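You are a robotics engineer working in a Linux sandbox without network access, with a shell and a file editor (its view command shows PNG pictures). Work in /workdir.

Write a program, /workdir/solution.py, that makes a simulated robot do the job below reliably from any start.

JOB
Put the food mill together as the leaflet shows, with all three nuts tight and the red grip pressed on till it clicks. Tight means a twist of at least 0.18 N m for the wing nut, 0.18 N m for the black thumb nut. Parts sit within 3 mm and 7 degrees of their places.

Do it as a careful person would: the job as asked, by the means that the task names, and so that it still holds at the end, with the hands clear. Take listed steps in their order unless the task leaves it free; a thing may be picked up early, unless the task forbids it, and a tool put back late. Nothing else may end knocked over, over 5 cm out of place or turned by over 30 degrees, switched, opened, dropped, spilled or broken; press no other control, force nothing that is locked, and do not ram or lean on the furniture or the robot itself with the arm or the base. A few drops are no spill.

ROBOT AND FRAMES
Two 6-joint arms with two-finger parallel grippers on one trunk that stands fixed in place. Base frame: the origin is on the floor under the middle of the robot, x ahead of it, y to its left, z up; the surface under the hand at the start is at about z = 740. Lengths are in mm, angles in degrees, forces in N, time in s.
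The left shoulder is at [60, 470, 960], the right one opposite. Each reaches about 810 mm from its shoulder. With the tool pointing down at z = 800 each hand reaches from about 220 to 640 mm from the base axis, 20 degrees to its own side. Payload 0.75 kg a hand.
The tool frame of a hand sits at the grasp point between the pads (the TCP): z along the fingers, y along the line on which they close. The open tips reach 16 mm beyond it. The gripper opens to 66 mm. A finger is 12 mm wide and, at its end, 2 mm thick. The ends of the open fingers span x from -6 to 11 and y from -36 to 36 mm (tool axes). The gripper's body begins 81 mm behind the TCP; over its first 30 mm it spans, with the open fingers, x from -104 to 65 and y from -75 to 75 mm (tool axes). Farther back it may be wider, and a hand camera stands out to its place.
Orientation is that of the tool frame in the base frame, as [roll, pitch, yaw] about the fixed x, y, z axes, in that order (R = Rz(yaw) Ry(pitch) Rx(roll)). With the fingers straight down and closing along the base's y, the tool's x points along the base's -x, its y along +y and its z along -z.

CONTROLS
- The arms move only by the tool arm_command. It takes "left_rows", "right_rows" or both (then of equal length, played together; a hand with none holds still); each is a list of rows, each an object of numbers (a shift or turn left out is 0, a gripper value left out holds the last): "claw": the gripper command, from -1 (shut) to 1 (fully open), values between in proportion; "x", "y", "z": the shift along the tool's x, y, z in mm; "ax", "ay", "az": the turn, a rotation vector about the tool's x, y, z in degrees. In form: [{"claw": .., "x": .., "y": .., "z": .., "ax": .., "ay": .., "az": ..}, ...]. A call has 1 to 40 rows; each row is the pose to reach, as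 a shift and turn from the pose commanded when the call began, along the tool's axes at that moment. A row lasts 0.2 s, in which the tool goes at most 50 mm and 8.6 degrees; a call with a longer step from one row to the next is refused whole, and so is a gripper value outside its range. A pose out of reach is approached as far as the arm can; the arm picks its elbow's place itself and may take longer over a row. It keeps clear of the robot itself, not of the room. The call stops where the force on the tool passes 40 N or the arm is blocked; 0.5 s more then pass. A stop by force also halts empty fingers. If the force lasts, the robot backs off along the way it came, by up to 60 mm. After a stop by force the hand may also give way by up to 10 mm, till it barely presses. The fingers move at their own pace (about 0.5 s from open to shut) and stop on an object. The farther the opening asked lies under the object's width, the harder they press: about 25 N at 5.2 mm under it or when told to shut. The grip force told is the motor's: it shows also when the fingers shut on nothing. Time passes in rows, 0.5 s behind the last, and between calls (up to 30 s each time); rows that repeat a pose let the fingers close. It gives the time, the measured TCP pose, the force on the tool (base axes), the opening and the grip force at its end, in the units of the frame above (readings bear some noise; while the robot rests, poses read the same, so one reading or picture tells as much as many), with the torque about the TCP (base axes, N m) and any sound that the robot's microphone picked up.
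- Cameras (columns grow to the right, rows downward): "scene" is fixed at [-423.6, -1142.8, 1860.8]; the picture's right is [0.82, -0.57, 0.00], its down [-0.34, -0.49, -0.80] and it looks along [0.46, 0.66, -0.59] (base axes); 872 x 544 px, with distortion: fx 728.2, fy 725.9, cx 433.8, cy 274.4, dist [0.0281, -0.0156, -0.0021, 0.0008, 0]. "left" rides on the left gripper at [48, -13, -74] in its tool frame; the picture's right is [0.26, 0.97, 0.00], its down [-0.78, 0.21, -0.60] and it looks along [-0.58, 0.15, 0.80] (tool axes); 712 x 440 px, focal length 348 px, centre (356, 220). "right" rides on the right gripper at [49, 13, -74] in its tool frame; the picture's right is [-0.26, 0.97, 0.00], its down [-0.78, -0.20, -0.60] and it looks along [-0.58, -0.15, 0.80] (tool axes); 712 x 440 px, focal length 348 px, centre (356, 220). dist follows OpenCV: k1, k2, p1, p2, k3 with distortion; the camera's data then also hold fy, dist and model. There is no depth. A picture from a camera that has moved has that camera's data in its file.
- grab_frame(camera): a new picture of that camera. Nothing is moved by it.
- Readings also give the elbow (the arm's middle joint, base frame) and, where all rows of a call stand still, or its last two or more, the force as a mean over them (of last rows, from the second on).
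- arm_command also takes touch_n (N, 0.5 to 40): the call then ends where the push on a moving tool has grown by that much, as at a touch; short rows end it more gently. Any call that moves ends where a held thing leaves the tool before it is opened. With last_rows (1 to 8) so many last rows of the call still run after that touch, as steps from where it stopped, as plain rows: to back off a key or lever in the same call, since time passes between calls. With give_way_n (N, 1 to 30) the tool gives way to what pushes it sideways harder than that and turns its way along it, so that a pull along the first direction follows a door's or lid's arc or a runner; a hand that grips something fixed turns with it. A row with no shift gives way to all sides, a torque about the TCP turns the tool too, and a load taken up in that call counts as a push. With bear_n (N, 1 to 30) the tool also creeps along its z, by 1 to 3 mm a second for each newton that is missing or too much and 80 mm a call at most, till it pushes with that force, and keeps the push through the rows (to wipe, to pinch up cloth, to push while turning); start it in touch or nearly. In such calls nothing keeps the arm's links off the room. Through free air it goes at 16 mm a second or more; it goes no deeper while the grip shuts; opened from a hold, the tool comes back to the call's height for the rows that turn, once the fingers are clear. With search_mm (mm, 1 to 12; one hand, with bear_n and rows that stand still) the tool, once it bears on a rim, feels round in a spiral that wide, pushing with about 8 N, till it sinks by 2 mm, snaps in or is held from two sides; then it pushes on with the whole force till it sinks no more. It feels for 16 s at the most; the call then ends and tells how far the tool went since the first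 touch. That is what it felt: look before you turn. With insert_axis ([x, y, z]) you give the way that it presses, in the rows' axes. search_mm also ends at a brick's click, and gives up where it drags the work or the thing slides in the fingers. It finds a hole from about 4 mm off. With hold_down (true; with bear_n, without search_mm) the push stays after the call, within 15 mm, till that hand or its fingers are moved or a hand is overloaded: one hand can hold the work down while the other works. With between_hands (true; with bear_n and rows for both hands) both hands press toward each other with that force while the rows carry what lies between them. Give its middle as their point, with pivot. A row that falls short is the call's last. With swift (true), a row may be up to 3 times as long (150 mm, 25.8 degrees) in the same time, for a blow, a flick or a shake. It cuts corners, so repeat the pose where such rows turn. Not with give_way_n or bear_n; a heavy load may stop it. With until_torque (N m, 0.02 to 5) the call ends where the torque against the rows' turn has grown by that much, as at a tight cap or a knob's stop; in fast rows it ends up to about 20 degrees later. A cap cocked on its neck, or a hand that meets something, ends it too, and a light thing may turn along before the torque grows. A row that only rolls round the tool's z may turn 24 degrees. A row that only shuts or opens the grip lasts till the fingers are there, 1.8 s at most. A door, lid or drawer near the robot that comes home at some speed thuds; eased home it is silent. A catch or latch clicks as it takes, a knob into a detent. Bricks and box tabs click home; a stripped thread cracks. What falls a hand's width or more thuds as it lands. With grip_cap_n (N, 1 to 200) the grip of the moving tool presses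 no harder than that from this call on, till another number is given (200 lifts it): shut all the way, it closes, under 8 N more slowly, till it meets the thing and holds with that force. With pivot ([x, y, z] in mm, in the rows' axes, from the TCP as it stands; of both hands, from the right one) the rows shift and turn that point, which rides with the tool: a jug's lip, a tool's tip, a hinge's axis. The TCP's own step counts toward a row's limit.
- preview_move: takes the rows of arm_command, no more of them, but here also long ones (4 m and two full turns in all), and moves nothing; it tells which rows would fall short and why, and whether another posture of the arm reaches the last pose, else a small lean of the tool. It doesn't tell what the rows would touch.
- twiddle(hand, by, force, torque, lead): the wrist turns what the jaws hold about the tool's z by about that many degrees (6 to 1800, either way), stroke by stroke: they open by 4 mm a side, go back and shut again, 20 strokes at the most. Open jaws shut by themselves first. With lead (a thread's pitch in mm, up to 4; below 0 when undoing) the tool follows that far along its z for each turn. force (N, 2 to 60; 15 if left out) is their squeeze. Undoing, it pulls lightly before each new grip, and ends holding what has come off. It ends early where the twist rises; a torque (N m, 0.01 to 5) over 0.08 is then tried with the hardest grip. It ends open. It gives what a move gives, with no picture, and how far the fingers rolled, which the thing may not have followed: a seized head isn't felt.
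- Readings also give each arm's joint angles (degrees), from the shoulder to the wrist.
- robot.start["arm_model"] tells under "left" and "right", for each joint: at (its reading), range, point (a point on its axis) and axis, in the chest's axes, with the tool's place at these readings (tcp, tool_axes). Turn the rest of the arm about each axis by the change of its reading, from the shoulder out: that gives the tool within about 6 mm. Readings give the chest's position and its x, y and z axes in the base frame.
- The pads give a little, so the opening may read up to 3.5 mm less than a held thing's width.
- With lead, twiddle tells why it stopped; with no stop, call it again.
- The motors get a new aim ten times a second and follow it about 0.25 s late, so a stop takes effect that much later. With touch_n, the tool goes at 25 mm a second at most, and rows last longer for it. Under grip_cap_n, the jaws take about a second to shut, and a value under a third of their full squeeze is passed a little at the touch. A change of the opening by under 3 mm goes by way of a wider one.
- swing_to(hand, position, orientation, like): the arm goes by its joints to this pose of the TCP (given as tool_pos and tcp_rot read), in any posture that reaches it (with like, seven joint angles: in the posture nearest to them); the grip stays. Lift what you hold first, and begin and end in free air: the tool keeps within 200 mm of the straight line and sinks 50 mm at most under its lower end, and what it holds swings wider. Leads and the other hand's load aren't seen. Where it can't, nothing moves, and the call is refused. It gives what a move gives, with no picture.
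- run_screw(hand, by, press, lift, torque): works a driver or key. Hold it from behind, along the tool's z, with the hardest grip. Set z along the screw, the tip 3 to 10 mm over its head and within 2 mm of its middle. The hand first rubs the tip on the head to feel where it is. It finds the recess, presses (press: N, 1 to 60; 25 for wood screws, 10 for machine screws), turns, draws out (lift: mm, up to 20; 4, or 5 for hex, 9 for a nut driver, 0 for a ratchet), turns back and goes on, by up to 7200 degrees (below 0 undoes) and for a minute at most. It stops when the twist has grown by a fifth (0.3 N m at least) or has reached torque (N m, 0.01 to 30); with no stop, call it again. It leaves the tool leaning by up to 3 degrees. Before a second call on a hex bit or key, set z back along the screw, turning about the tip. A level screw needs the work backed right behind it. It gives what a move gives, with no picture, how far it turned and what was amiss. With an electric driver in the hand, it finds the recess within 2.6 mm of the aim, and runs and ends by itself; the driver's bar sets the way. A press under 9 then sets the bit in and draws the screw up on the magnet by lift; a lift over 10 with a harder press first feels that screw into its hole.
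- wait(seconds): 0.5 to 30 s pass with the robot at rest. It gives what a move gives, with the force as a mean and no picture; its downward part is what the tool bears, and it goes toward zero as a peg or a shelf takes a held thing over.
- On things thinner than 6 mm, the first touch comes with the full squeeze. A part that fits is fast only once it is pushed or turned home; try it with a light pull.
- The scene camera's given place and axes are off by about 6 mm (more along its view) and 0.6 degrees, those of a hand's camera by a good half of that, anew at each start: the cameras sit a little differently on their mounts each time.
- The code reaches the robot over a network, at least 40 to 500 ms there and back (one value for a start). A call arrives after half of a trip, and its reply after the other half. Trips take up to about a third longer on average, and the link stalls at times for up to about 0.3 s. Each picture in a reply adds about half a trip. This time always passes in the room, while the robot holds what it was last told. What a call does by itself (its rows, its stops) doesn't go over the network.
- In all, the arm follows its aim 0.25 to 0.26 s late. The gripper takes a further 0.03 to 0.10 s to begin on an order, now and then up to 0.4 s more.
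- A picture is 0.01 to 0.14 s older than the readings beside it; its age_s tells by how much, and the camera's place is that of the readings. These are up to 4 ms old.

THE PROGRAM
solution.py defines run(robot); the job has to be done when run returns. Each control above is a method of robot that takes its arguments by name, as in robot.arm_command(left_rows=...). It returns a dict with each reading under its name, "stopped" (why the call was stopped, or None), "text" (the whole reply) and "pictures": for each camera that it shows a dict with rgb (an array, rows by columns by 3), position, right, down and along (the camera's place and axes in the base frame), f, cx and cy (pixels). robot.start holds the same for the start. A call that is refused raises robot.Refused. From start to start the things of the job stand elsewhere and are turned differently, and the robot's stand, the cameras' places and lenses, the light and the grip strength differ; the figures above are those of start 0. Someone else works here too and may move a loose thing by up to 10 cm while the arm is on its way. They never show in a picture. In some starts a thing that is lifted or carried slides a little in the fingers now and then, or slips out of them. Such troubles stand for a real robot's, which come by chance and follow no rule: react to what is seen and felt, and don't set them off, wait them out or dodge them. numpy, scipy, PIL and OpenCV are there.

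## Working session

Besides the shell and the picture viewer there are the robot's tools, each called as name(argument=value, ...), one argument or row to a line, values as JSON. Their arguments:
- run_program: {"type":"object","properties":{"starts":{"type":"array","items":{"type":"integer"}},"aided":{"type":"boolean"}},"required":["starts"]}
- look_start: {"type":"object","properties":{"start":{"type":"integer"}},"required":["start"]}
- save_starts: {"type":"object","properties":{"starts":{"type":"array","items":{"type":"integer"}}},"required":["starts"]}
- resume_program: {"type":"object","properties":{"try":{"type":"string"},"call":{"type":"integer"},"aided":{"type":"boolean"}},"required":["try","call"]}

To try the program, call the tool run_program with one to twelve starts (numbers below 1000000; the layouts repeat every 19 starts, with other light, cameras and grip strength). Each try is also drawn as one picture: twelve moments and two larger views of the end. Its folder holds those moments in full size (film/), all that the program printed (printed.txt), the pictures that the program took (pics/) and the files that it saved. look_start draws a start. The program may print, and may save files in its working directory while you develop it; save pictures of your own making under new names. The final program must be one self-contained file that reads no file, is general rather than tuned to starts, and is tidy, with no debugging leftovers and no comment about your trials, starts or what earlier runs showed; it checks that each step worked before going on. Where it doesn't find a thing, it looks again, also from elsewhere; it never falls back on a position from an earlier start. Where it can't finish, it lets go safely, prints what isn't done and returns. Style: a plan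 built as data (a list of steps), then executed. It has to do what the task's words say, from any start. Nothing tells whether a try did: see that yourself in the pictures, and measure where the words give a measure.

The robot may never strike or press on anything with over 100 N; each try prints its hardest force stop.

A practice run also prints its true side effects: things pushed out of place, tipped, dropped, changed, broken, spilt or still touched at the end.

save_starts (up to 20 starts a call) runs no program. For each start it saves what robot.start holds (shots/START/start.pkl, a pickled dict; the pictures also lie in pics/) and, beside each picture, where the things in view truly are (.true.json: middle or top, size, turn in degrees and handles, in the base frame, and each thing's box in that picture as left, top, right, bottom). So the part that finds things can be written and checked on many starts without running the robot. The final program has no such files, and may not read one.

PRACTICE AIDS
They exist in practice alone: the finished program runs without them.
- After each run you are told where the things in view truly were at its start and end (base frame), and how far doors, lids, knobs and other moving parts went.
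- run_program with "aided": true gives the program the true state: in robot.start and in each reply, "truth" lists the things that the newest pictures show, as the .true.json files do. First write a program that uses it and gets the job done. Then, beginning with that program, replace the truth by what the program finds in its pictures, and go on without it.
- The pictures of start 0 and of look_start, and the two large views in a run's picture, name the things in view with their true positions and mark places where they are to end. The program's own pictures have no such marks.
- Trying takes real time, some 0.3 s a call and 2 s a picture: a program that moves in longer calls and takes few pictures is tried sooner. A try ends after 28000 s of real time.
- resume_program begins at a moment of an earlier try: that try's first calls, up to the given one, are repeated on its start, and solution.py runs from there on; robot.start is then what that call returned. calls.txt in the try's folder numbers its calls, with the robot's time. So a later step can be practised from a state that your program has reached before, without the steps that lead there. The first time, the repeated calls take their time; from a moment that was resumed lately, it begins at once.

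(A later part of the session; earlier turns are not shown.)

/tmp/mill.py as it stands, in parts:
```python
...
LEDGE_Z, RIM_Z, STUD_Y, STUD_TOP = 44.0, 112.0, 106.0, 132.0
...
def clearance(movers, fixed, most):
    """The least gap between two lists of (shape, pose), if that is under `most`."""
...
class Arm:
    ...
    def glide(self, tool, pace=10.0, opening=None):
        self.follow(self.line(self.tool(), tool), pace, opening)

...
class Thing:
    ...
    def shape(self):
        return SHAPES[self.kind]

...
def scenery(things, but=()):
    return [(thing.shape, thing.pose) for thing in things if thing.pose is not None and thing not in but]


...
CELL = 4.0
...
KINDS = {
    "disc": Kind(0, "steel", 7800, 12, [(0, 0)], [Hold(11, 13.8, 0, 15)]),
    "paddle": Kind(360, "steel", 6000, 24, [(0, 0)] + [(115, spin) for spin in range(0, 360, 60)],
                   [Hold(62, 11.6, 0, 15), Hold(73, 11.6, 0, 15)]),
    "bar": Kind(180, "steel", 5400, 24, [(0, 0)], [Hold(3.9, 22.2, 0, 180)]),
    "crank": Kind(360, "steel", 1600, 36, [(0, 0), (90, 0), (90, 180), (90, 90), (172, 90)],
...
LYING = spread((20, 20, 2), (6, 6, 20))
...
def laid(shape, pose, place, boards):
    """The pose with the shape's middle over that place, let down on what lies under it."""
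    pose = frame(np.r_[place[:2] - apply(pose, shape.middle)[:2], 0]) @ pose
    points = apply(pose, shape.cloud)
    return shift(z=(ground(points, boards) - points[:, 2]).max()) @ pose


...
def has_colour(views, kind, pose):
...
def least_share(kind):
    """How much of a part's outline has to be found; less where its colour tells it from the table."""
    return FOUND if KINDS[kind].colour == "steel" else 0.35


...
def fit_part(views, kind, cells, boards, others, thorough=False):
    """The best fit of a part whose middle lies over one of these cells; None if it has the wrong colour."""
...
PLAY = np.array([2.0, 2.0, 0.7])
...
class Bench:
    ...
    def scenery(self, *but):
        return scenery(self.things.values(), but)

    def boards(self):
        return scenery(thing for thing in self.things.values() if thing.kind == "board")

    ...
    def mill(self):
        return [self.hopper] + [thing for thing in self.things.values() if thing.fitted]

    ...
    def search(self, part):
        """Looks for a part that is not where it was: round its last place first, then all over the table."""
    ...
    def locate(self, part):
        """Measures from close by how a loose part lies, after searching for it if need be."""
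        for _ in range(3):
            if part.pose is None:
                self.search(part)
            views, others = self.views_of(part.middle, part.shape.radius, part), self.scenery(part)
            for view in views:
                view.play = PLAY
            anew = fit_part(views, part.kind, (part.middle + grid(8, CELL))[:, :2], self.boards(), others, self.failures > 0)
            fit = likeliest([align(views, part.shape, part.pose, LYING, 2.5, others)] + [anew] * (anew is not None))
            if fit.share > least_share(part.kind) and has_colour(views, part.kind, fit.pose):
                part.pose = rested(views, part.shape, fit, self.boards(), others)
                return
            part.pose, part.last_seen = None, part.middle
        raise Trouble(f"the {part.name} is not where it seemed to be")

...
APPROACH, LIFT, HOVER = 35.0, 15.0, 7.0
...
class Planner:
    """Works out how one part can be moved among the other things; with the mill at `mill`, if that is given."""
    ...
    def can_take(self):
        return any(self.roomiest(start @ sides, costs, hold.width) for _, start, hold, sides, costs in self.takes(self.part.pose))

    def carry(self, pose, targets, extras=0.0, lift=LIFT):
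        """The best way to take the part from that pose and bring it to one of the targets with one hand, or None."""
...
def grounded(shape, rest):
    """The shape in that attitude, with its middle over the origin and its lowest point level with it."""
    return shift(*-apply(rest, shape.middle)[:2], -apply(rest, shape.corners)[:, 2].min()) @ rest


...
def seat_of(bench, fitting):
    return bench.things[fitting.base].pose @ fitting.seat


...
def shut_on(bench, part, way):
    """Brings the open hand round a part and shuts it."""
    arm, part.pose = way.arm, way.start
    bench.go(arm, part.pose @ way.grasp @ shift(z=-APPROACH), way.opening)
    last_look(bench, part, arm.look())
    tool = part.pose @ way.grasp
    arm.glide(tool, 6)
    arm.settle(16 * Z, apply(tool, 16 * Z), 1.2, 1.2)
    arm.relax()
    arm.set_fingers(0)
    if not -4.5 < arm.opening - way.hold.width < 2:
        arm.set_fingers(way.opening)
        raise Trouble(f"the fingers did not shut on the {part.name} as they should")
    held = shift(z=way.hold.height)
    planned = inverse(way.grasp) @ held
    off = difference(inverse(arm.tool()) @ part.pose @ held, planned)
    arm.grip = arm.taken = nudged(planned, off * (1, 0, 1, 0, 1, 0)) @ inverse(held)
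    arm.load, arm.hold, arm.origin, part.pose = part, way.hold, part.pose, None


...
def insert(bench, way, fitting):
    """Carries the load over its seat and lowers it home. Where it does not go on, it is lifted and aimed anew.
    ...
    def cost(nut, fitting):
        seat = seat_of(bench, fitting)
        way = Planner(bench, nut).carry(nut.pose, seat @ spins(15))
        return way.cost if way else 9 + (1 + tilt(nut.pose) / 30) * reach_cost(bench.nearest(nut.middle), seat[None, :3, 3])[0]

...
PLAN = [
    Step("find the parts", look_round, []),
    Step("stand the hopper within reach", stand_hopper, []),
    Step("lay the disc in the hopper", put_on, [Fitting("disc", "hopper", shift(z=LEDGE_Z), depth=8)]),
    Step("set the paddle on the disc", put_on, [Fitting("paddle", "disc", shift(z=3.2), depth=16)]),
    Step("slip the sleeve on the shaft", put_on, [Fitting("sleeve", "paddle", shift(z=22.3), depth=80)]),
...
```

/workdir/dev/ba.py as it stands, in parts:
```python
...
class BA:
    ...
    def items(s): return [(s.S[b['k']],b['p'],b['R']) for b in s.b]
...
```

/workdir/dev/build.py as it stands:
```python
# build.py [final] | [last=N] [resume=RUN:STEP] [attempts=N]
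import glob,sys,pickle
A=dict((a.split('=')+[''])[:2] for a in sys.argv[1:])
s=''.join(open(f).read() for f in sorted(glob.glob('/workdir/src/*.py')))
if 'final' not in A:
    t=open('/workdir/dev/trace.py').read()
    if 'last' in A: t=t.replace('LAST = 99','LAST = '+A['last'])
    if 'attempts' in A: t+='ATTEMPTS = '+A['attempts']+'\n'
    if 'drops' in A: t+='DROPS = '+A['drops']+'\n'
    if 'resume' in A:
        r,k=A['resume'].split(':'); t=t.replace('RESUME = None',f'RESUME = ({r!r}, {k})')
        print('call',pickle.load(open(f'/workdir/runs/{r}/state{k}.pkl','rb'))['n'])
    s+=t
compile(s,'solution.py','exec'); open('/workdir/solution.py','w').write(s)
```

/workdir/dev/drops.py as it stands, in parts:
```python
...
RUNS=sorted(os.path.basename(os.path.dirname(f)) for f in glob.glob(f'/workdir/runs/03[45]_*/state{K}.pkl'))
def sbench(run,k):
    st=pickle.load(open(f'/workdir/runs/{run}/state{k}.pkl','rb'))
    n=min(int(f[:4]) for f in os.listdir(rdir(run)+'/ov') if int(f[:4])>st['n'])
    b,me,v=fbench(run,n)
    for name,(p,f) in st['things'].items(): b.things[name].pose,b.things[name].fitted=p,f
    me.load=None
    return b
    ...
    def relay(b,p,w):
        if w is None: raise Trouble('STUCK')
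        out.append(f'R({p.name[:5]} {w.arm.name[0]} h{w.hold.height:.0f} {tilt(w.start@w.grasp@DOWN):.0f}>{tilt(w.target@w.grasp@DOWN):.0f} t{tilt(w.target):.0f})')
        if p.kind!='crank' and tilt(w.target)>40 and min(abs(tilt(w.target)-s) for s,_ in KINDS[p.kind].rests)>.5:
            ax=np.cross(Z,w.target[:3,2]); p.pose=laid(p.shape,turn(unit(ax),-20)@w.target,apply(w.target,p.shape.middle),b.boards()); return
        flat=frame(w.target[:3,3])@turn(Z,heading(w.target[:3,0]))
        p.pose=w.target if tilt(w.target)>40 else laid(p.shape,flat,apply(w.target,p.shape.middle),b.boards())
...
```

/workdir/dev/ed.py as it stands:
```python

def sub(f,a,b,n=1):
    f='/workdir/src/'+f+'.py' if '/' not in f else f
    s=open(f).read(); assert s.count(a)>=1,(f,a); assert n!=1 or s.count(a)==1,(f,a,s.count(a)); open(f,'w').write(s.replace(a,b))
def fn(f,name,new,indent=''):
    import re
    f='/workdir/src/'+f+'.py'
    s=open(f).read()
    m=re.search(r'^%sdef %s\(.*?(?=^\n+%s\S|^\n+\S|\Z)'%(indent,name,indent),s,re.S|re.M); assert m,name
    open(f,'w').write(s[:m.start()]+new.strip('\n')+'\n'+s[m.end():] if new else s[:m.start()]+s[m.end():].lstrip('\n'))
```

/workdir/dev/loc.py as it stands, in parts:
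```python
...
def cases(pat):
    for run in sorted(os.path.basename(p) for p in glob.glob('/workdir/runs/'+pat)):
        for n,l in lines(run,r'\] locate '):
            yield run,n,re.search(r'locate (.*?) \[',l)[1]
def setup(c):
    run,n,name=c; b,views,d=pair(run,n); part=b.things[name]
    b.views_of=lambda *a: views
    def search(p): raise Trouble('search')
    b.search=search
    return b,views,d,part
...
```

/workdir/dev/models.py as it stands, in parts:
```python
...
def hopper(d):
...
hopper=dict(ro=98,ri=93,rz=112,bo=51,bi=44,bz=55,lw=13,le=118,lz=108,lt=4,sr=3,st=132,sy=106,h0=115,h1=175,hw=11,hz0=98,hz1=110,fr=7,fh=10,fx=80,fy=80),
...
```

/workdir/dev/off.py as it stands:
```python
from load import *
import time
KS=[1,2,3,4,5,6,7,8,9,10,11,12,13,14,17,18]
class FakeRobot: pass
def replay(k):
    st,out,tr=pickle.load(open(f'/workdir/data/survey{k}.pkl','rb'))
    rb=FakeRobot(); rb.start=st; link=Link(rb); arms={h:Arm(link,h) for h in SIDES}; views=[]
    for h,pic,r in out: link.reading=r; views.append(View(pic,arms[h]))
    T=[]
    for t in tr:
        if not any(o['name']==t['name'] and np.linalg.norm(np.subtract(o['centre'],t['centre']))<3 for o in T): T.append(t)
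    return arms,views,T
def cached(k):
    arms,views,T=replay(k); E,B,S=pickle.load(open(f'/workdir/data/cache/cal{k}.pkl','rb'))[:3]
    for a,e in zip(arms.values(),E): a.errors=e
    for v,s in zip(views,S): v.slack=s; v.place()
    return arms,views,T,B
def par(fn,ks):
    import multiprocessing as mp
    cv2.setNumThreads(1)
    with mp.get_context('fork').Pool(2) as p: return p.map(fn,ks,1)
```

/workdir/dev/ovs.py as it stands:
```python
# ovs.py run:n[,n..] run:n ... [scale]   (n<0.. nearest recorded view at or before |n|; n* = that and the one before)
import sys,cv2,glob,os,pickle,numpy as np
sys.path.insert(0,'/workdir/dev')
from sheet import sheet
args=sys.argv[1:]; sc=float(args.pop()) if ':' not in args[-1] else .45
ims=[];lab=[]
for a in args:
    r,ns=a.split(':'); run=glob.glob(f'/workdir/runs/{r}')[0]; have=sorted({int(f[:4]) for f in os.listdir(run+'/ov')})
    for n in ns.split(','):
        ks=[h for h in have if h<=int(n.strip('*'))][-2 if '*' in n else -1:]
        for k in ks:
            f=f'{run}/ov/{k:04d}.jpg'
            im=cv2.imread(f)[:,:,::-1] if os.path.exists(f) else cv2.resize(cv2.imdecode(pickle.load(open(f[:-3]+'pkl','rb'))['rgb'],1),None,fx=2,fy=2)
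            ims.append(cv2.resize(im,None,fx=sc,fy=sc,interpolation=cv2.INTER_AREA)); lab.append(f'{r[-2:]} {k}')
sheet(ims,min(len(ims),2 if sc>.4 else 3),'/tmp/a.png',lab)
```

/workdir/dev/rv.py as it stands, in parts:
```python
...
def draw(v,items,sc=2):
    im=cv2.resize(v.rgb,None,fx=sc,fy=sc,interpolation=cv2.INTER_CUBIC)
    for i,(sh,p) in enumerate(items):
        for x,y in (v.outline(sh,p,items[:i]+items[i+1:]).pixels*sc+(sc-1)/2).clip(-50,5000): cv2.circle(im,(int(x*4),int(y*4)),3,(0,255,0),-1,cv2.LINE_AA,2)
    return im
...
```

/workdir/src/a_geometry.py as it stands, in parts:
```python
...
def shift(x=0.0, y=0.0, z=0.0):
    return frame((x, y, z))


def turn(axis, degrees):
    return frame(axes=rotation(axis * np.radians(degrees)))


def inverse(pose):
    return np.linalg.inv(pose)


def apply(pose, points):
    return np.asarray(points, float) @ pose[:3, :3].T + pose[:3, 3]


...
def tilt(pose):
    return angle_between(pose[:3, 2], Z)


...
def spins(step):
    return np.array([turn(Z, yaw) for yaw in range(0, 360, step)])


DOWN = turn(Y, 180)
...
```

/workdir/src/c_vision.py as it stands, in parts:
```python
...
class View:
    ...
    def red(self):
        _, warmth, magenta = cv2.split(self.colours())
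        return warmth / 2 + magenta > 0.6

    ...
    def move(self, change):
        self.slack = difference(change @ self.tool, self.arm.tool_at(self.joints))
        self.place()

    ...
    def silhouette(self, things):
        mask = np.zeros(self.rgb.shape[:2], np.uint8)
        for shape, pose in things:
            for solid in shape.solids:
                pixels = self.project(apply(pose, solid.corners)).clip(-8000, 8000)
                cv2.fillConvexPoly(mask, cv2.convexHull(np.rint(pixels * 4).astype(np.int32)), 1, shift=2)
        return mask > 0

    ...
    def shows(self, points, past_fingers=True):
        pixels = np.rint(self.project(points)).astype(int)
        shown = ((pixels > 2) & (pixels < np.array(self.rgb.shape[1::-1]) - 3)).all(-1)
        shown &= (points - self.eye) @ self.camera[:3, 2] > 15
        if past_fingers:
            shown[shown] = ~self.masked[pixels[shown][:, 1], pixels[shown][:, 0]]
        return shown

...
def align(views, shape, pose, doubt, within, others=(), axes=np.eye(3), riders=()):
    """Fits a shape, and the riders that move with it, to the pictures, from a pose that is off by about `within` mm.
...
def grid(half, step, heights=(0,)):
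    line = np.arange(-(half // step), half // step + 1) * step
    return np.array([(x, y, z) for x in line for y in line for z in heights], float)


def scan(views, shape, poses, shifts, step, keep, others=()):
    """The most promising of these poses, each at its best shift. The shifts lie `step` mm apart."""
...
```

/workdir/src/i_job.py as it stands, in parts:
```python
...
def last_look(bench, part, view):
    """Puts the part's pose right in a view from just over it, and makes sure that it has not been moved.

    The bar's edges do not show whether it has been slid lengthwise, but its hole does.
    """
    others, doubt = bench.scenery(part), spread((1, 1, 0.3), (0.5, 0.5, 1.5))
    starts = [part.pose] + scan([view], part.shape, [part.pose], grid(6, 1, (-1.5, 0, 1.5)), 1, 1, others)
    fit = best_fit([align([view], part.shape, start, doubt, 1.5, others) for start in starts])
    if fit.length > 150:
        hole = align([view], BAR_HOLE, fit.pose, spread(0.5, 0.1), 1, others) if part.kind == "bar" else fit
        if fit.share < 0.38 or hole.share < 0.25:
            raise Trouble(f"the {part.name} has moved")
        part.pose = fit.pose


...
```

```bash
cd /workdir/dev && export OMP_NUM_THREADS=1 OPENBLAS_NUM_THREADS=1 && cat > /tmp/t.py <<'EOF'
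import sys; sys.path.insert(0,'/workdir/dev')
from loc import *
for nm in sys.argv[1:]:
    R=pickle.load(open(f'/tmp/loc_{nm}.pkl','rb'))
    for kind in KINDS:
        g=[r for c,r in R.items() if r is not None and kind in c[2]]
        z=np.array([r[2][2] for r in g]); t=np.array([r[3] for r in g]); s=np.array([r[1] for r in g])
        print(nm,f'{kind:10s} n{len(g)} z {np.nanmean(z):+.2f} sd {np.nanstd(z):.2f} max {np.nanmax(abs(z)):.1f}  tilt rms {np.sqrt(np.nanmean(t.clip(-30,30)**2)):.1f} max {np.nanmax(abs(t)):.0f} share min {s.min():.2f} p10 {np.percentile(s,10):.2f}')
c=('034_start110',394,'second wing nut'); b,views,d,part=setup(c)
for v in views: v.play=PLAY
others=b.scenery(part)
anew=fit_part(views, part.kind, (part.middle + grid(8, CELL))[:, :2], b.boards(), others); f0=align(views, part.shape, part.pose, LYING, 2.5, others)
print(anew and (anew.share,tilt(anew.pose)),f0.share,tilt(f0.pose),has_colour(views,part.kind,f0.pose))
for view in views:
    inside = view.silhouette([(part.shape, f0.pose)]) & ~view.masked
    print(view.red[inside].mean(),np.median(view.rgb[inside].max(1) / np.percentile(view.rgb[::8, ::8].max(2), 75)))
cv2.imwrite('/tmp/a.png',np.hstack([draw(v,[(part.shape,f0.pose)],1) for v in views])[:,:,::-1])
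EOF
python /tmp/t.py old play1
```

```text
old disc       n70 z +0.93 sd 0.74 max 3.6  tilt rms 0.9 max 3 share min 0.45 p10 0.51
old paddle     n49 z +0.63 sd 0.39 max 1.7  tilt rms 0.3 max 1 share min 0.40 p10 0.53
old bar        n51 z +1.14 sd 1.06 max 5.4  tilt rms 1.1 max 6 share min 0.30 p10 0.46
old crank      n79 z +0.99 sd 0.97 max 5.7  tilt rms 3.7 max 173 share min 0.33 p10 0.42
old grip       n49 z +1.48 sd 0.58 max 3.0  tilt rms 1.0 max 7 share min 0.35 p10 0.39
old sleeve     n51 z +0.98 sd 0.39 max 1.8  tilt rms 0.3 max 0 share min 0.28 p10 0.38
old thumb nut  n47 z +1.54 sd 0.52 max 2.3  tilt rms 1.7 max 9 share min 0.35 p10 0.43
old wing nut   n127 z +1.61 sd 0.70 max 3.8  tilt rms 2.1 max 11 share min 0.20 p10 0.28
play1 disc       n70 z +0.67 sd 0.76 max 2.7  tilt rms 0.8 max 3 share min 0.65 p10 0.77
play1 paddle     n49 z +0.07 sd 0.37 max 1.0  tilt rms 0.3 max 1 share min 0.55 p10 0.65
play1 bar        n51 z +0.53 sd 0.51 max 2.0  tilt rms 1.0 max 6 share min 0.73 p10 0.77
play1 crank      n79 z +0.31 sd 0.38 max 1.3  tilt rms 0.7 max 3 share min 0.41 p10 0.62
play1 grip       n49 z +1.34 sd 0.69 max 2.7  tilt rms 0.8 max 5 share min 0.50 p10 0.56
play1 sleeve     n51 z +0.12 sd 0.44 max 1.0  tilt rms 0.3 max 1 share min 0.63 p10 0.73
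play1 thumb nut  n47 z +0.86 sd 0.52 max 1.9  tilt rms 1.2 max 7 share min 0.55 p10 0.73
play1 wing nut   n126 z +0.97 sd 0.45 max 3.0  tilt rms 1.4 max 8 share min 0.46 p10 0.57
(np.float64(0.4077153377351026), np.float64(1.1153695599023457)) 0.3188410037728287 2.6340874119734865 True
0.0 0.46846846846846846
0.0 0.6338028169014085
```

View /tmp/a.png

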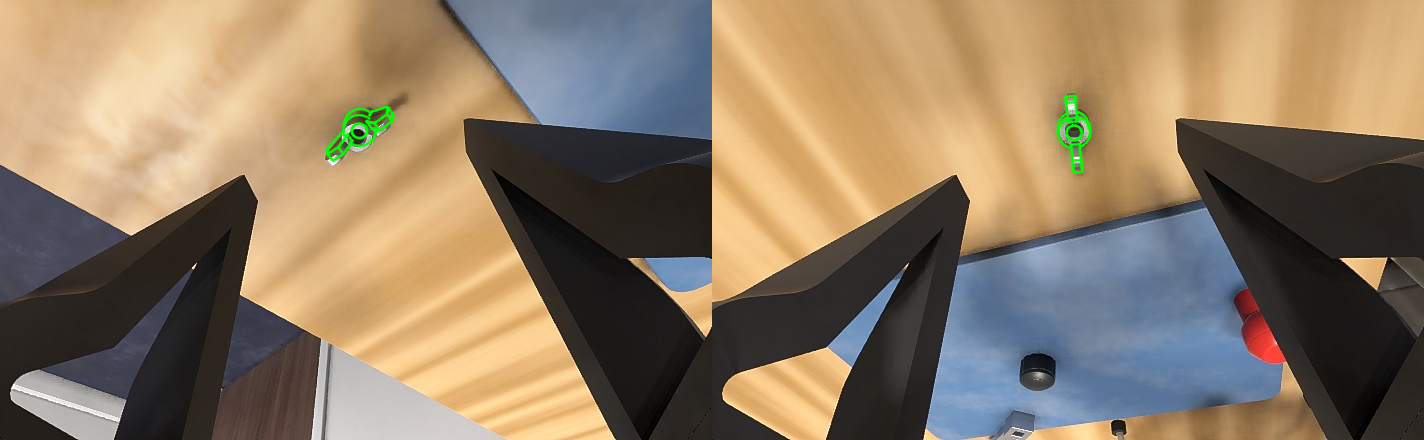

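```bash
cd /workdir/dev && export OMP_NUM_THREADS=1 OPENBLAS_NUM_THREADS=1 && cat > /tmp/t.py <<'EOF'
import glob,re,numpy as np,collections
D=collections.defaultdict(list); S=collections.defaultdict(list)
for f in glob.glob('/workdir/runs/03[4-7]_*/trace.txt'):
    cur=None
    for l in open(f):
        m=re.search(r'\] take (.*?) (left|right) cost.*tilt (\d+)',l)
        if m: cur=m[1].split()[-2] if 'wing' in m[1] else m[1]; t=int(m[3])
        if 'TROUBLE' in l: cur=None
        m=re.search(r'\]  settle \[(.*?)\]',l)
        if m and cur: S[cur].append(np.array(m[1].split(),float)[2])
        m=re.search(r'\]  grip o\S+ \[(.*?)\]',l)
        if m and cur:
            v=np.array(m[1].split(),float); D[cur].append([v[0],v[2],t]); cur=None
for k,v in D.items():
    v=np.array(v); s=np.array(S[k]); print(f'{k:10s} n{len(v)} x {np.median(v[:,0]):+.2f} z {np.median(v[:,1]):+.2f} sd {v[:,1].std():.2f} tilt {np.median(v[:,2])}  settle z mean {s.mean():+.2f} >1.5: {(s>1.5).sum()}')
EOF
python /tmp/t.py
```

```text
disc       n59 x -0.10 z +0.10 sd 1.45 tilt 0.0  settle z mean -0.17 >1.5: 0
paddle     n49 x -0.30 z +0.30 sd 1.75 tilt 7.0  settle z mean -0.25 >1.5: 0
sleeve     n51 x -0.30 z +0.10 sd 0.63 tilt 7.0  settle z mean -0.02 >1.5: 2
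bar        n50 x -0.30 z +0.50 sd 0.81 tilt 21.0  settle z mean +0.20 >1.5: 3
wing       n119 x -0.60 z +0.00 sd 1.68 tilt 21.0  settle z mean +0.55 >1.5: 18
crank      n64 x -0.80 z +0.30 sd 2.19 tilt 21.0  settle z mean +0.37 >1.5: 6
thumb nut  n46 x -1.45 z +0.20 sd 0.86 tilt 21.0  settle z mean +0.73 >1.5: 11
grip       n47 x -0.30 z +0.20 sd 0.76 tilt 14.0  settle z mean -0.24 >1.5: 0
```

```bash
cd /workdir/dev && export OMP_NUM_THREADS=1 OPENBLAS_NUM_THREADS=1 && python - <<'EOF'
import sys; sys.path.insert(0,'/workdir/dev')
from ed import *
sub('g_bench','''            if fit.share > least_share(part.kind) and has_colour''','''            for view in views:
                view.move(fit.pose @ inverse(*scan([view], part.shape, [fit.pose], grid(4, 1), 1, 1, others)))
            fit = align(views, part.shape, fit.pose, LYING, 1.5, others)
            if fit.share > least_share(part.kind) and has_colour''')
sub('i_job','''    tool = part.pose @ way.grasp
    arm.glide(tool, 6)''','''    tool = shift(z=0.5) @ part.pose @ way.grasp
    arm.glide(tool, 6)''')
EOF
time python loc.py '03[4-7]_*' play2 | awk '!/->/ || /None/ || /z[+-]([3-9]|[1-9][0-9])\./ || /t[+-]([7-9]|[1-9][0-9]+)/' | tail -70; cat > /tmp/st.py <<'EOF'
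import sys; sys.path.insert(0,'/workdir/dev')
from loc import *
for nm in sys.argv[1:]:
    R=pickle.load(open(f'/tmp/loc_{nm}.pkl','rb'))
    for kind in KINDS:
        g=[r for c,r in R.items() if r is not None and kind in c[2]]
        z=np.array([r[2][2] for r in g]); t=np.array([r[3] for r in g]); s=np.array([r[1] for r in g])
        print(nm,f'{kind:10s} n{len(g)} z {np.nanmean(z):+.2f} sd {np.nanstd(z):.2f} max {np.nanmax(abs(z)):.1f}  tilt rms {np.sqrt(np.nanmean(t.clip(-30,30)**2)):.1f} max {np.nanmax(abs(t)):.0f} share min {s.min():.2f} p10 {np.percentile(s,10):.2f}')
EOF
python /tmp/st.py play2
```

```text
4_start107 720 grip 0.62 z+2.6 t+0 -> 0.73 z+3.6 t+0
4_start109 251 first wing nut 0.59 z+3.2 t+0 -> 0.62 z+0.3 t-1
5_start115 310 second wing nut 0.32 z-0.2 t-10 -> 0.65 z+0.3 t-1
5_start115 326 second wing nut 0.35 z-0.1 t-10 -> 0.66 z+0.5 t-1
6_start137 459 thumb nut 0.45 z-0.1 t-9 -> 0.59 z-0.6 t-8
6_start143 302 first wing nut 0.34 z+3.3 t+1 -> 0.68 z+0.8 t+1
6_start150 184 bar 0.69 z-3.8 t+4 -> 0.94 z-0.5 t+5
6_start150 455 crank 0.36 z-5.7 t+173 -> 0.74 z+0.5 t+0
7_start152 187 bar 0.56 z+5.4 t+1 -> 0.81 z-0.1 t-0
7_start153 339 second wing nut 0.57 z+3.2 t+0 -> 0.62 z+3.1 t+0
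7_start154 78 disc 0.65 z+3.6 t+1 -> 0.86 z+2.6 t+0
7_start154 341 first wing nut 0.47 z+0.2 t+8 -> 0.64 z+1.1 t+1
7_start154 363 first wing nut 0.36 z+0.9 t+11 -> 0.66 z+0.9 t+2
7_start154 554 second wing nut 0.52 z+2.7 t+6 -> 0.59 z+0.2 t+8
7_start156 472 second wing nut 0.59 z+3.8 t+0 -> 0.69 z+0.9 t+1
523 mean share 0.749 rms z 0.94 cpu 1.0
play2 disc       n70 z +0.69 sd 0.81 max 2.6  tilt rms 0.7 max 3 share min 0.67 p10 0.77
play2 paddle     n49 z +0.06 sd 0.46 max 1.7  tilt rms 0.3 max 1 share min 0.57 p10 0.67
play2 bar        n51 z +0.49 sd 0.48 max 1.5  tilt rms 0.9 max 5 share min 0.73 p10 0.77
play2 crank      n79 z +0.19 sd 0.44 max 1.3  tilt rms 0.5 max 2 share min 0.54 p10 0.66
play2 grip       n49 z +1.56 sd 0.76 max 3.6  tilt rms 0.5 max 2 share min 0.55 p10 0.60
play2 sleeve     n51 z +0.07 sd 0.44 max 1.2  tilt rms 0.3 max 0 share min 0.68 p10 0.74
play2 thumb nut  n47 z +0.78 sd 0.57 max 1.6  tilt rms 1.2 max 8 share min 0.59 p10 0.75
play2 wing nut   n127 z +0.90 sd 0.50 max 3.1  tilt rms 1.3 max 8 share min 0.46 p10 0.59
real	5m4.725s
user	9m16.242s
sys	0m11.680s
```

```bash
cd /workdir/dev && export OMP_NUM_THREADS=1 OPENBLAS_NUM_THREADS=1 && cat > false.py <<'EOF'
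# false.py RUNS every : locate where the part is not
import sys; sys.path.insert(0,'/workdir/dev')
from loc import *
def g(c):
    b,views,d,part=setup(c)
    if part.pose is None: return
    r=np.random.default_rng(c[1]); p0=part.pose
    for _ in range(30):
        a=r.uniform(0,6.28); s=np.r_[np.array([np.cos(a),np.sin(a)])*r.uniform(25,35+part.shape.radius),0]
        m=apply(p0,part.shape.middle)+s
        if all(v.shows(m[None]+grid(8,8)).mean()>.7 for v in views): break
    else: return
    part.pose=laid(part.shape,p0,m,b.boards()); b.failures=int(r.random()<.3)
    sh=[]; al=mill.align
    def align(*a,**k): f=al(*a,**k); sh.append(f.share if a[3] is LYING else sh[-1]); return f
    mill.align=align
    try: b.locate(part); ok=True
    except Trouble: ok=False
    mill.align=al
    return c,ok,sh[-1],(np.linalg.norm(part.middle-apply(p0,part.shape.middle)) if ok else 0),tilt(part.pose) if ok else 0
if __name__=='__main__':
    R=[r for r in par(g,list(cases(sys.argv[1]))[::int(sys.argv[2])]) if r]
    print(len(R),'rejected',sum(not r[1] for r in R),'share p50/p90/max',np.percentile([r[2] for r in R if not r[1]],[50,90,100]))
    for c,ok,s,dist,t in R:
        if ok and dist>5: print(c[0][2:],c[1],c[2],f'{s:.2f} {dist:.0f}mm t{t:.0f}')
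EOF
time python false.py '03[4-7]_*' 3
```

```text
175 rejected 167 share p50/p90/max [0.09 0.25 0.39]
4_start110 601 grip 0.65 11mm t0
4_start118 228 bar 0.62 48mm t0
4_start97 192 bar 0.58 27mm t0
6_start121 223 bar 0.43 82mm t17
6_start133 173 bar 0.78 56mm t3
6_start146 312 bar 0.82 15mm t0
6_start150 473 crank 0.43 46mm t0
7_start157 213 bar 0.74 45mm t0
real	1m54.202s
user	3m41.033s
sys	0m3.216s
```

```bash
cd /workdir/dev && export OMP_NUM_THREADS=1 OPENBLAS_NUM_THREADS=1 && python - <<'EOF'
import sys; sys.path.insert(0,'/workdir/dev')
from ed import *
sub('i_job','''hole.share < 0.25:
''','''hole.share < 0.25:
            part.pose, part.last_seen = None, part.middle
''')
EOF
for r in 152 153 161; do grep -n "DROP\|SEARCH" ../runs/037_start$r/trace.txt | tail -9 | head -3| cut -c1-140;  ls ../runs/037_start$r/ov | grep jpg | tail -1; done; cat ../src/e_survey.py | sed -n 1,60p
```

```text
116:[ 258  516s] SEARCH first wing nut
232:[ 493 1105s] DROP thumb nut at [384.4 104.5 944. ] from [ 454.6 -161.1  748.8]
237:[ 503 1125s] SEARCH thumb nut
1106.jpg
316:[ 588 1317s] DROP grip at [ 440.3 -191.5  901.2] from [ 434.4 -272.5  752.6]
320:[ 596 1333s] SEARCH grip
329:[ 640 1426s] DROP grip at [329.   35.6 959.7] from [ 437.9 -265.1  752.1]
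1234.jpg
24:[  95  179s] SEARCH disc
233:[ 491  946s] DROP thumb nut at [400.9  55.  943.9] from [ 322.9 -151.5  739.4]
238:[ 499  962s] SEARCH thumb nut
1120.jpg
# ---------------------------------------------------------------- calibration

@dataclass(eq=False)
class Thing:
    name: str
    kind: str
    pose: np.ndarray = None       # in the base frame; None while it is not found or is in a hand
    last_seen: np.ndarray = None
    fitted: bool = False          # whether it has its place in the mill

    @property
    def shape(self):
        return SHAPES[self.kind]

    @property
    def middle(self):
        return apply(self.pose, self.shape.middle)


VIEW_DOUBT = spread(0.3, 0.07)
STANDING_DOUBT = spread((100, 100, 0.1), (0.03, 0.03, 30))


def stood(pose):
    return frame((*pose[:2, 3], TABLE_Z)) @ turn(Z, heading(pose[:3, 0]))


def scenery(things, but=()):
    return [(thing.shape, thing.pose) for thing in things if thing.pose is not None and thing not in but]


def fit_mount(arm, views):
    """Shifts the camera on its mount till the fingers' contour lies round what is dark in all these views."""
    bright = np.percentile([view.rgb.max(2) for view in views], 80, axis=0).astype(np.uint8)
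    dark = cv2.threshold(bright, 0, 1, cv2.THRESH_BINARY_INV | cv2.THRESH_OTSU)[1]
    for patch in cv2.findContours(dark, cv2.RETR_EXTERNAL, cv2.CHAIN_APPROX_SIMPLE)[0]:
        cv2.fillConvexPoly(dark, cv2.convexHull(patch), 1)
    outside = cv2.distanceTransform(1 - dark, cv2.DIST_L2, 5) - cv2.distanceTransform(dark, cv2.DIST_L2, 5)
    view = views[0]
    contour = np.vstack([view.outline(*finger, past_fingers=False).points for finger in fingers(view.tool, view.opening)])

    def misses(step):
        return np.r_[sampled(outside, view.project(contour - view.tool[:3, :3] @ step)[None])[0], step / 5]

    arm.errors[18:21] += least_squares(misses, np.zeros(3), lambda step: np.transpose(
        [misses(step + axis / 2) - misses(step - axis / 2) for axis in np.eye(3)]), loss="soft_l1").x
    for view in views:
        view.place()


def calibrate(arms, views, things, reaches, by_colour=False):
    """Fits the arms' errors and the poses of things that stand on the table to all views at once.

    Returns how well each thing was matched.
    """
    doubts = [ARM_DOUBT] * len(arms) + [STANDING_DOUBT] * len(things) + [VIEW_DOUBT] * len(views)
    ends = np.cumsum([len(doubt) for doubt in doubts])
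    slots = {owner: slice(end - len(doubt), end) for owner, doubt, end in zip([*arms, *things, *views], doubts, ends)}
    weights = np.concatenate(doubts) ** -2.0
    for reach in reaches:
```

```bash
cd /workdir/dev && export OMP_NUM_THREADS=1 OPENBLAS_NUM_THREADS=1 && python ovs.py 037_start152:501,503 037_start153:648,650 037_start161:497,499 0.5; sed -n 60,213p ../src/e_survey.py | grep -n "def \|\"\"\"" ; sed -n '/^def over_cells/,/^def clutter/p' ../src/e_survey.py
```

```text
42:def over_cells(z):
46:def at_cells(values, points):
51:def distance_from(marked):
55:def painted(bodies, values):
56:    """Over the CELLS: the value of the last of these convex bodies that stands over each."""
63:def footprint(things):
67:def heights(things):
72:def guess_board(views, side):
73:    """The place on this side where a board covers most blue and least wood."""
89:def showing(views, point, count, others=()):
90:    """The views that show what lies round this point, the nearest first."""
96:def find_hopper(views, near, half):
97:    """The rim gives its place, the red handle its rough heading, and the fittings round the rim the fine one."""
106:def fit_hopper(views, pose, within, others=()):
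114:def find_leaflet(views, others):
121:def ground(points, boards):
122:    """The height of the table, or of a board, under each point."""
127:def clutter(views, boards, others):
128:    """Over the CELLS: how well the views agree that something lies there, and whether any shows it."""
146:def table_top(bare, leaflet):
147:    """The CELLS of the table, but for those under and behind the leaflet."""
def over_cells(z):
    return np.dstack([CELLS, np.broadcast_to(z, CELLS.shape[:2])])


def at_cells(values, points):
    index = np.rint((points[..., :2] - CELLS[0, 0]) / CELL).astype(int).clip(0, np.array(values.shape) - 1)
    return values[index[..., 0], index[..., 1]]


def distance_from(marked):
    return CELL * cv2.distanceTransform(np.uint8(~marked), cv2.DIST_L2, 5)


def painted(bodies, values):
    """Over the CELLS: the value of the last of these convex bodies that stands over each."""
    image = np.zeros(CELLS.shape[:2], np.float32)
    for corners, value in zip(bodies, values):
        cv2.fillConvexPoly(image, cv2.convexHull(np.int32(np.rint((corners[:, 1::-1] - CELLS[0, 0, ::-1]) / CELL))), value)
    return image


def footprint(things):
    return painted([apply(pose, shape.corners) for shape, pose in things], [1] * len(things)) > 0


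def heights(things):
    solids = sorted((apply(pose, solid.corners) for shape, pose in things for solid in shape.solids), key=lambda c: c[:, 2].max())
    return painted(solids, [corners[:, 2].max() for corners in solids]).clip(TABLE_Z)


def guess_board(views, side):
    """The place on this side where a board covers most blue and least wood."""
    cells = over_cells(TABLE_Z + BOARD_TOP)
    votes = sum(sampled(np.float32(view.grounds[1] - 0.5 * view.grounds[0]), view.project(cells)) * view.shows(cells) for view in views)
    offsets, found = np.mgrid[-50:51, -50:51].transpose(1, 2, 0) * CELL, []
    for yaw in range(0, 180, 6):
        inside = (abs(offsets @ turn(Z, yaw)[:2, :2]) < (105, 155)).all(-1)
        scores = cv2.filter2D(votes, -1, np.float32(inside), borderType=cv2.BORDER_CONSTANT) * (CELLS[..., 1] * side > 0)
        found.append((scores.max(), yaw, *CELLS.reshape(-1, 2)[scores.argmax()]))
    _, yaw, x, y = max(found)
    return frame((x, y, TABLE_Z)) @ turn(Z, yaw)


RIM = Shape(lines=[closed(ring(radius, RIM_Z, 64)) for radius in (93.3, 98)], masses=[lathe((20, 50), (20, 60))], spacing=5)
ON_TABLE = spread((20, 20, 0.7), (0.15, 0.15, 10))


def showing(views, point, count, others=()):
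    """The views that show what lies round this point, the nearest first."""
    around = point + grid(15, 15)
    views = [view for view in views if (view.shows(around) & ~hidden(around, view.eye, others)).mean() > 0.7]
    return sorted(views, key=lambda view: np.linalg.norm(view.eye - point))[:count]


def find_hopper(views, near, half):
    """The rim gives its place, the red handle its rough heading, and the fittings round the rim the fine one."""
    pose, = scan(views, RIM, [frame((*near, TABLE_Z))], grid(half, 5), 5, 1)
    pose = align(views, RIM, pose, ON_TABLE, 4).pose
    handle = np.linspace((125, 0, 108), (165, 0, 108), 5)
    handles = np.array([apply(pose @ turn(Z, yaw), handle) for yaw in range(0, 360, 2)])
    red = sum((sampled(np.float32(view.red), view.project(handles)) * view.shows(handles)).sum(1) for view in views)
    return fit_hopper(views, pose @ turn(Z, 2 * np.convolve(np.tile(red, 3), np.ones(5), "same")[180:360].argmax()), 4)


def fit_hopper(views, pose, within, others=()):
    shape, doubt = SHAPES["hopper"], spread((3 * within, 3 * within, 0.7), (0.2, 0.2, 1.5))
    first = align(views, shape, stood(pose), doubt, within, others)
    turned, = scan(views, FITTINGS, [first.pose @ turn(Z, yaw) for yaw in np.arange(-8, 8.1, 0.8)], np.zeros((1, 3)), 1.5, 1, others)
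    second = align(views, shape, stood(turned), doubt, 1.2, others)
    return second if second.share > first.share + 0.004 else first


def find_leaflet(views, others):
    poses = [frame((700, 0, TABLE_Z)) @ turn(Z, yaw) for yaw in range(-15, 16, 3)]
    shifts = grid(300, 8)
    found = scan(views, SHAPES["leaflet"], poses, shifts[abs(shifts[:, 0]) < 150], 8, 3, others)
    return max((align(views, SHAPES["leaflet"], pose, ON_TABLE, 8, others) for pose in found), key=lambda fit: fit.share * fit.length)


def ground(points, boards):
    """The height of the table, or of a board, under each point."""
    on_board = sum((abs(apply(inverse(pose), points)[..., :2]) < (105, 155)).all(-1) for _, pose in boards)
    return TABLE_Z + BOARD_TOP * (on_board > 0)


def clutter(views, boards, others):
```

View /tmp/a.png

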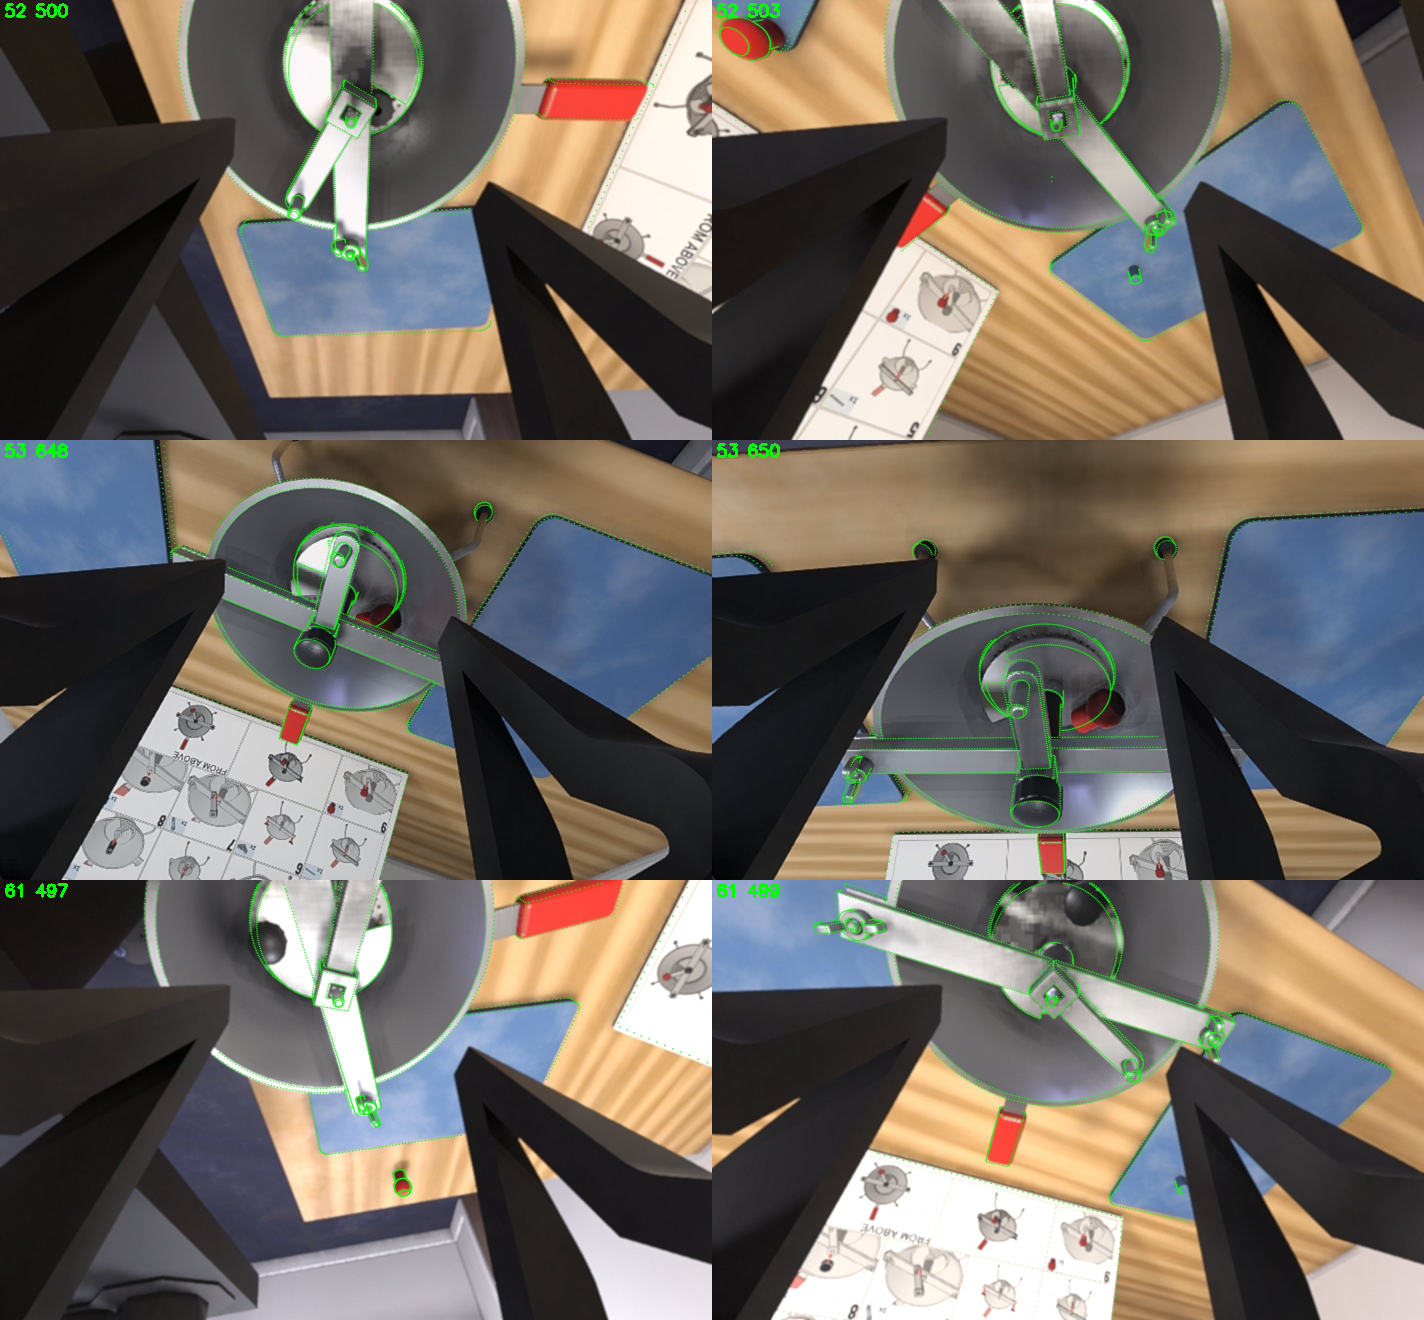

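```bash
cd /workdir/dev && export OMP_NUM_THREADS=1 OPENBLAS_NUM_THREADS=1 && cat > bowl.py <<'EOF'
# bowl.py STEP N : can a part that lies in the bowl be taken?
import sys; sys.path.insert(0,'/workdir/dev')
import drops
from drops import *
def sunk(shape,pose,fixed):
    for z in np.arange(60,-5,-1.):
        if clearance([(shape,shift(z=z)@pose)],fixed,0)<-.3: return shift(z=z+1)@pose
def g(i):
    rnd=np.random.default_rng(i); run=RUNS[i%len(RUNS)]; b=sbench(run,K); F=PLAN[K].fittings[0]; p=b.things[F.part]; H=b.hopper.pose
    rests=KINDS[p.kind].rests; fixed=scenery([t for t in b.mill() if t.kind in('hopper','disc','paddle','sleeve')])
    slant,spin=rests[rnd.integers(len(rests))]
    az=rnd.uniform(0,360); r=rnd.uniform(26,38)
    pose=H@turn(Z,az)@shift(x=r,z=LEDGE_Z+3)@turn(Z,rnd.uniform(0,360))@grounded(p.shape,turn(X,slant)@turn(Z,spin))
    low=[(s,q) for s,q in fixed]
    for z in np.arange(0,30,1.):
        if clearance([(p.shape,shift(z=z)@pose)],low,0)>-.5: break
    else: return
    p.pose=shift(z=z)@pose; t=time.time(); P=Planner(b,p); can=P.can_take()
    w=can and (P.carry(p.pose,seat_of(b,F)@spins(F.step),lift=F.depth+HOVER) or P.relay())
    print(f'{i:3d} ({slant},{spin}) az{az%180:.0f} r{r:.0f} z{z:.0f}',can,w and f'c{w.cost:.1f} h{w.hold.height} tilt {tilt(w.start@w.grasp@DOWN):.0f} o{w.opening:.0f}',f'{time.time()-t:.0f}s',flush=True)
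if __name__=='__main__': par(g,range(N))
EOF
for k in 7 10 11; do echo step $k; python bowl.py $k 20 | sort -k2,2 | cut -c5-; done
```

```text
step 7
(0,0) az180 r33 z0 False False 3s
(0,0) az130 r34 z18 True c4.3 h10 tilt 21 o39 3s
(180,0) az97 r26 z15 False False 9s
(180,0) az107 r36 z18 False False 8s
(180,0) az143 r35 z14 False False 5s
(180,0) az128 r36 z6 False False 5s
(180,0) az114 r30 z5 False False 7s
(180,0) az78 r29 z8 False False 5s
(45,90) az85 r36 z8 False False 2s
(45,90) az4 r38 z1 False False 3s
(45,90) az111 r32 z3 False False 1s
(45,90) az175 r30 z2 False False 2s
(45,90) az75 r36 z11 False False 5s
(45,90) az58 r33 z1 False False 1s
(90,-25) az161 r28 z6 False False 1s
(90,-25) az155 r27 z7 True c11.2 h11 tilt 20 o39 3s
(90,-25) az153 r29 z8 False False 1s
(90,25) az162 r28 z13 False False 3s
(90,25) az124 r30 z4 False False 1s
(90,25) az103 r33 z11 False False 2s
step 10
(0,0) az180 r33 z0 False False 2s
(0,0) az130 r34 z18 True c3.2 h7.5 tilt 21 o34 10s
(180,0) az97 r26 z5 False False 6s
(180,0) az107 r36 z18 False False 9s
(180,0) az85 r36 z8 False False 7s
(180,0) az4 r38 z2 True c8.9 h7.5 tilt 12 o42 13s
(180,0) az111 r32 z3 False False 5s
(180,0) az143 r35 z13 True c12.4 h7.5 tilt 12 o34 24s
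(180,0) az175 r30 z3 False False 5s
(180,0) az75 r36 z12 False False 8s
(180,0) az128 r36 z5 False False 5s
(180,0) az114 r30 z5 False False 6s
(180,0) az58 r33 z18 False False 8s
(180,0) az78 r29 z4 False False 5s
(92,0) az162 r28 z13 False False 3s
(92,0) az124 r30 z5 False False 3s
(92,0) az103 r33 z9 False False 3s
(92,0) az161 r28 z6 False False 1s
(92,0) az155 r27 z7 True c5.2 h7.5 tilt 22 o42 4s
(92,0) az153 r29 z0 False False 1s
step 11
(0,0) az180 r33 z20 True c1.9 h27 tilt 22 o43 5s
(0,0) az130 r34 z18 True c4.1 h27 tilt 35 o35 15s
(180,0) az97 r26 z5 False False 2s
(180,0) az107 r36 z18 False False 8s
(180,0) az85 r36 z8 False False 4s
(180,0) az4 r38 z3 True c8.8 h27 tilt 12 o43 4s
(180,0) az111 r32 z4 False False 1s
(180,0) az143 r35 z14 False False 5s
(180,0) az175 r30 z3 True c11.0 h27 tilt 12 o35 6s
(180,0) az75 r36 z12 False False 5s
(180,0) az128 r36 z6 False False 3s
(180,0) az114 r30 z5 False False 2s
(180,0) az58 r33 z19 False False 6s
(180,0) az78 r29 z5 False False 2s
(80,0) az162 r28 z14 False False 3s
(80,0) az124 r30 z13 True c4.3 h27 tilt 24 o43 6s
(80,0) az103 r33 z9 False False 2s
(80,0) az153 r29 z1 False False 1s
```

```bash
cd /workdir && python dev/build.py && grep -n "^DROPS" solution.py
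```

```text
2442:DROPS = 0.0
```

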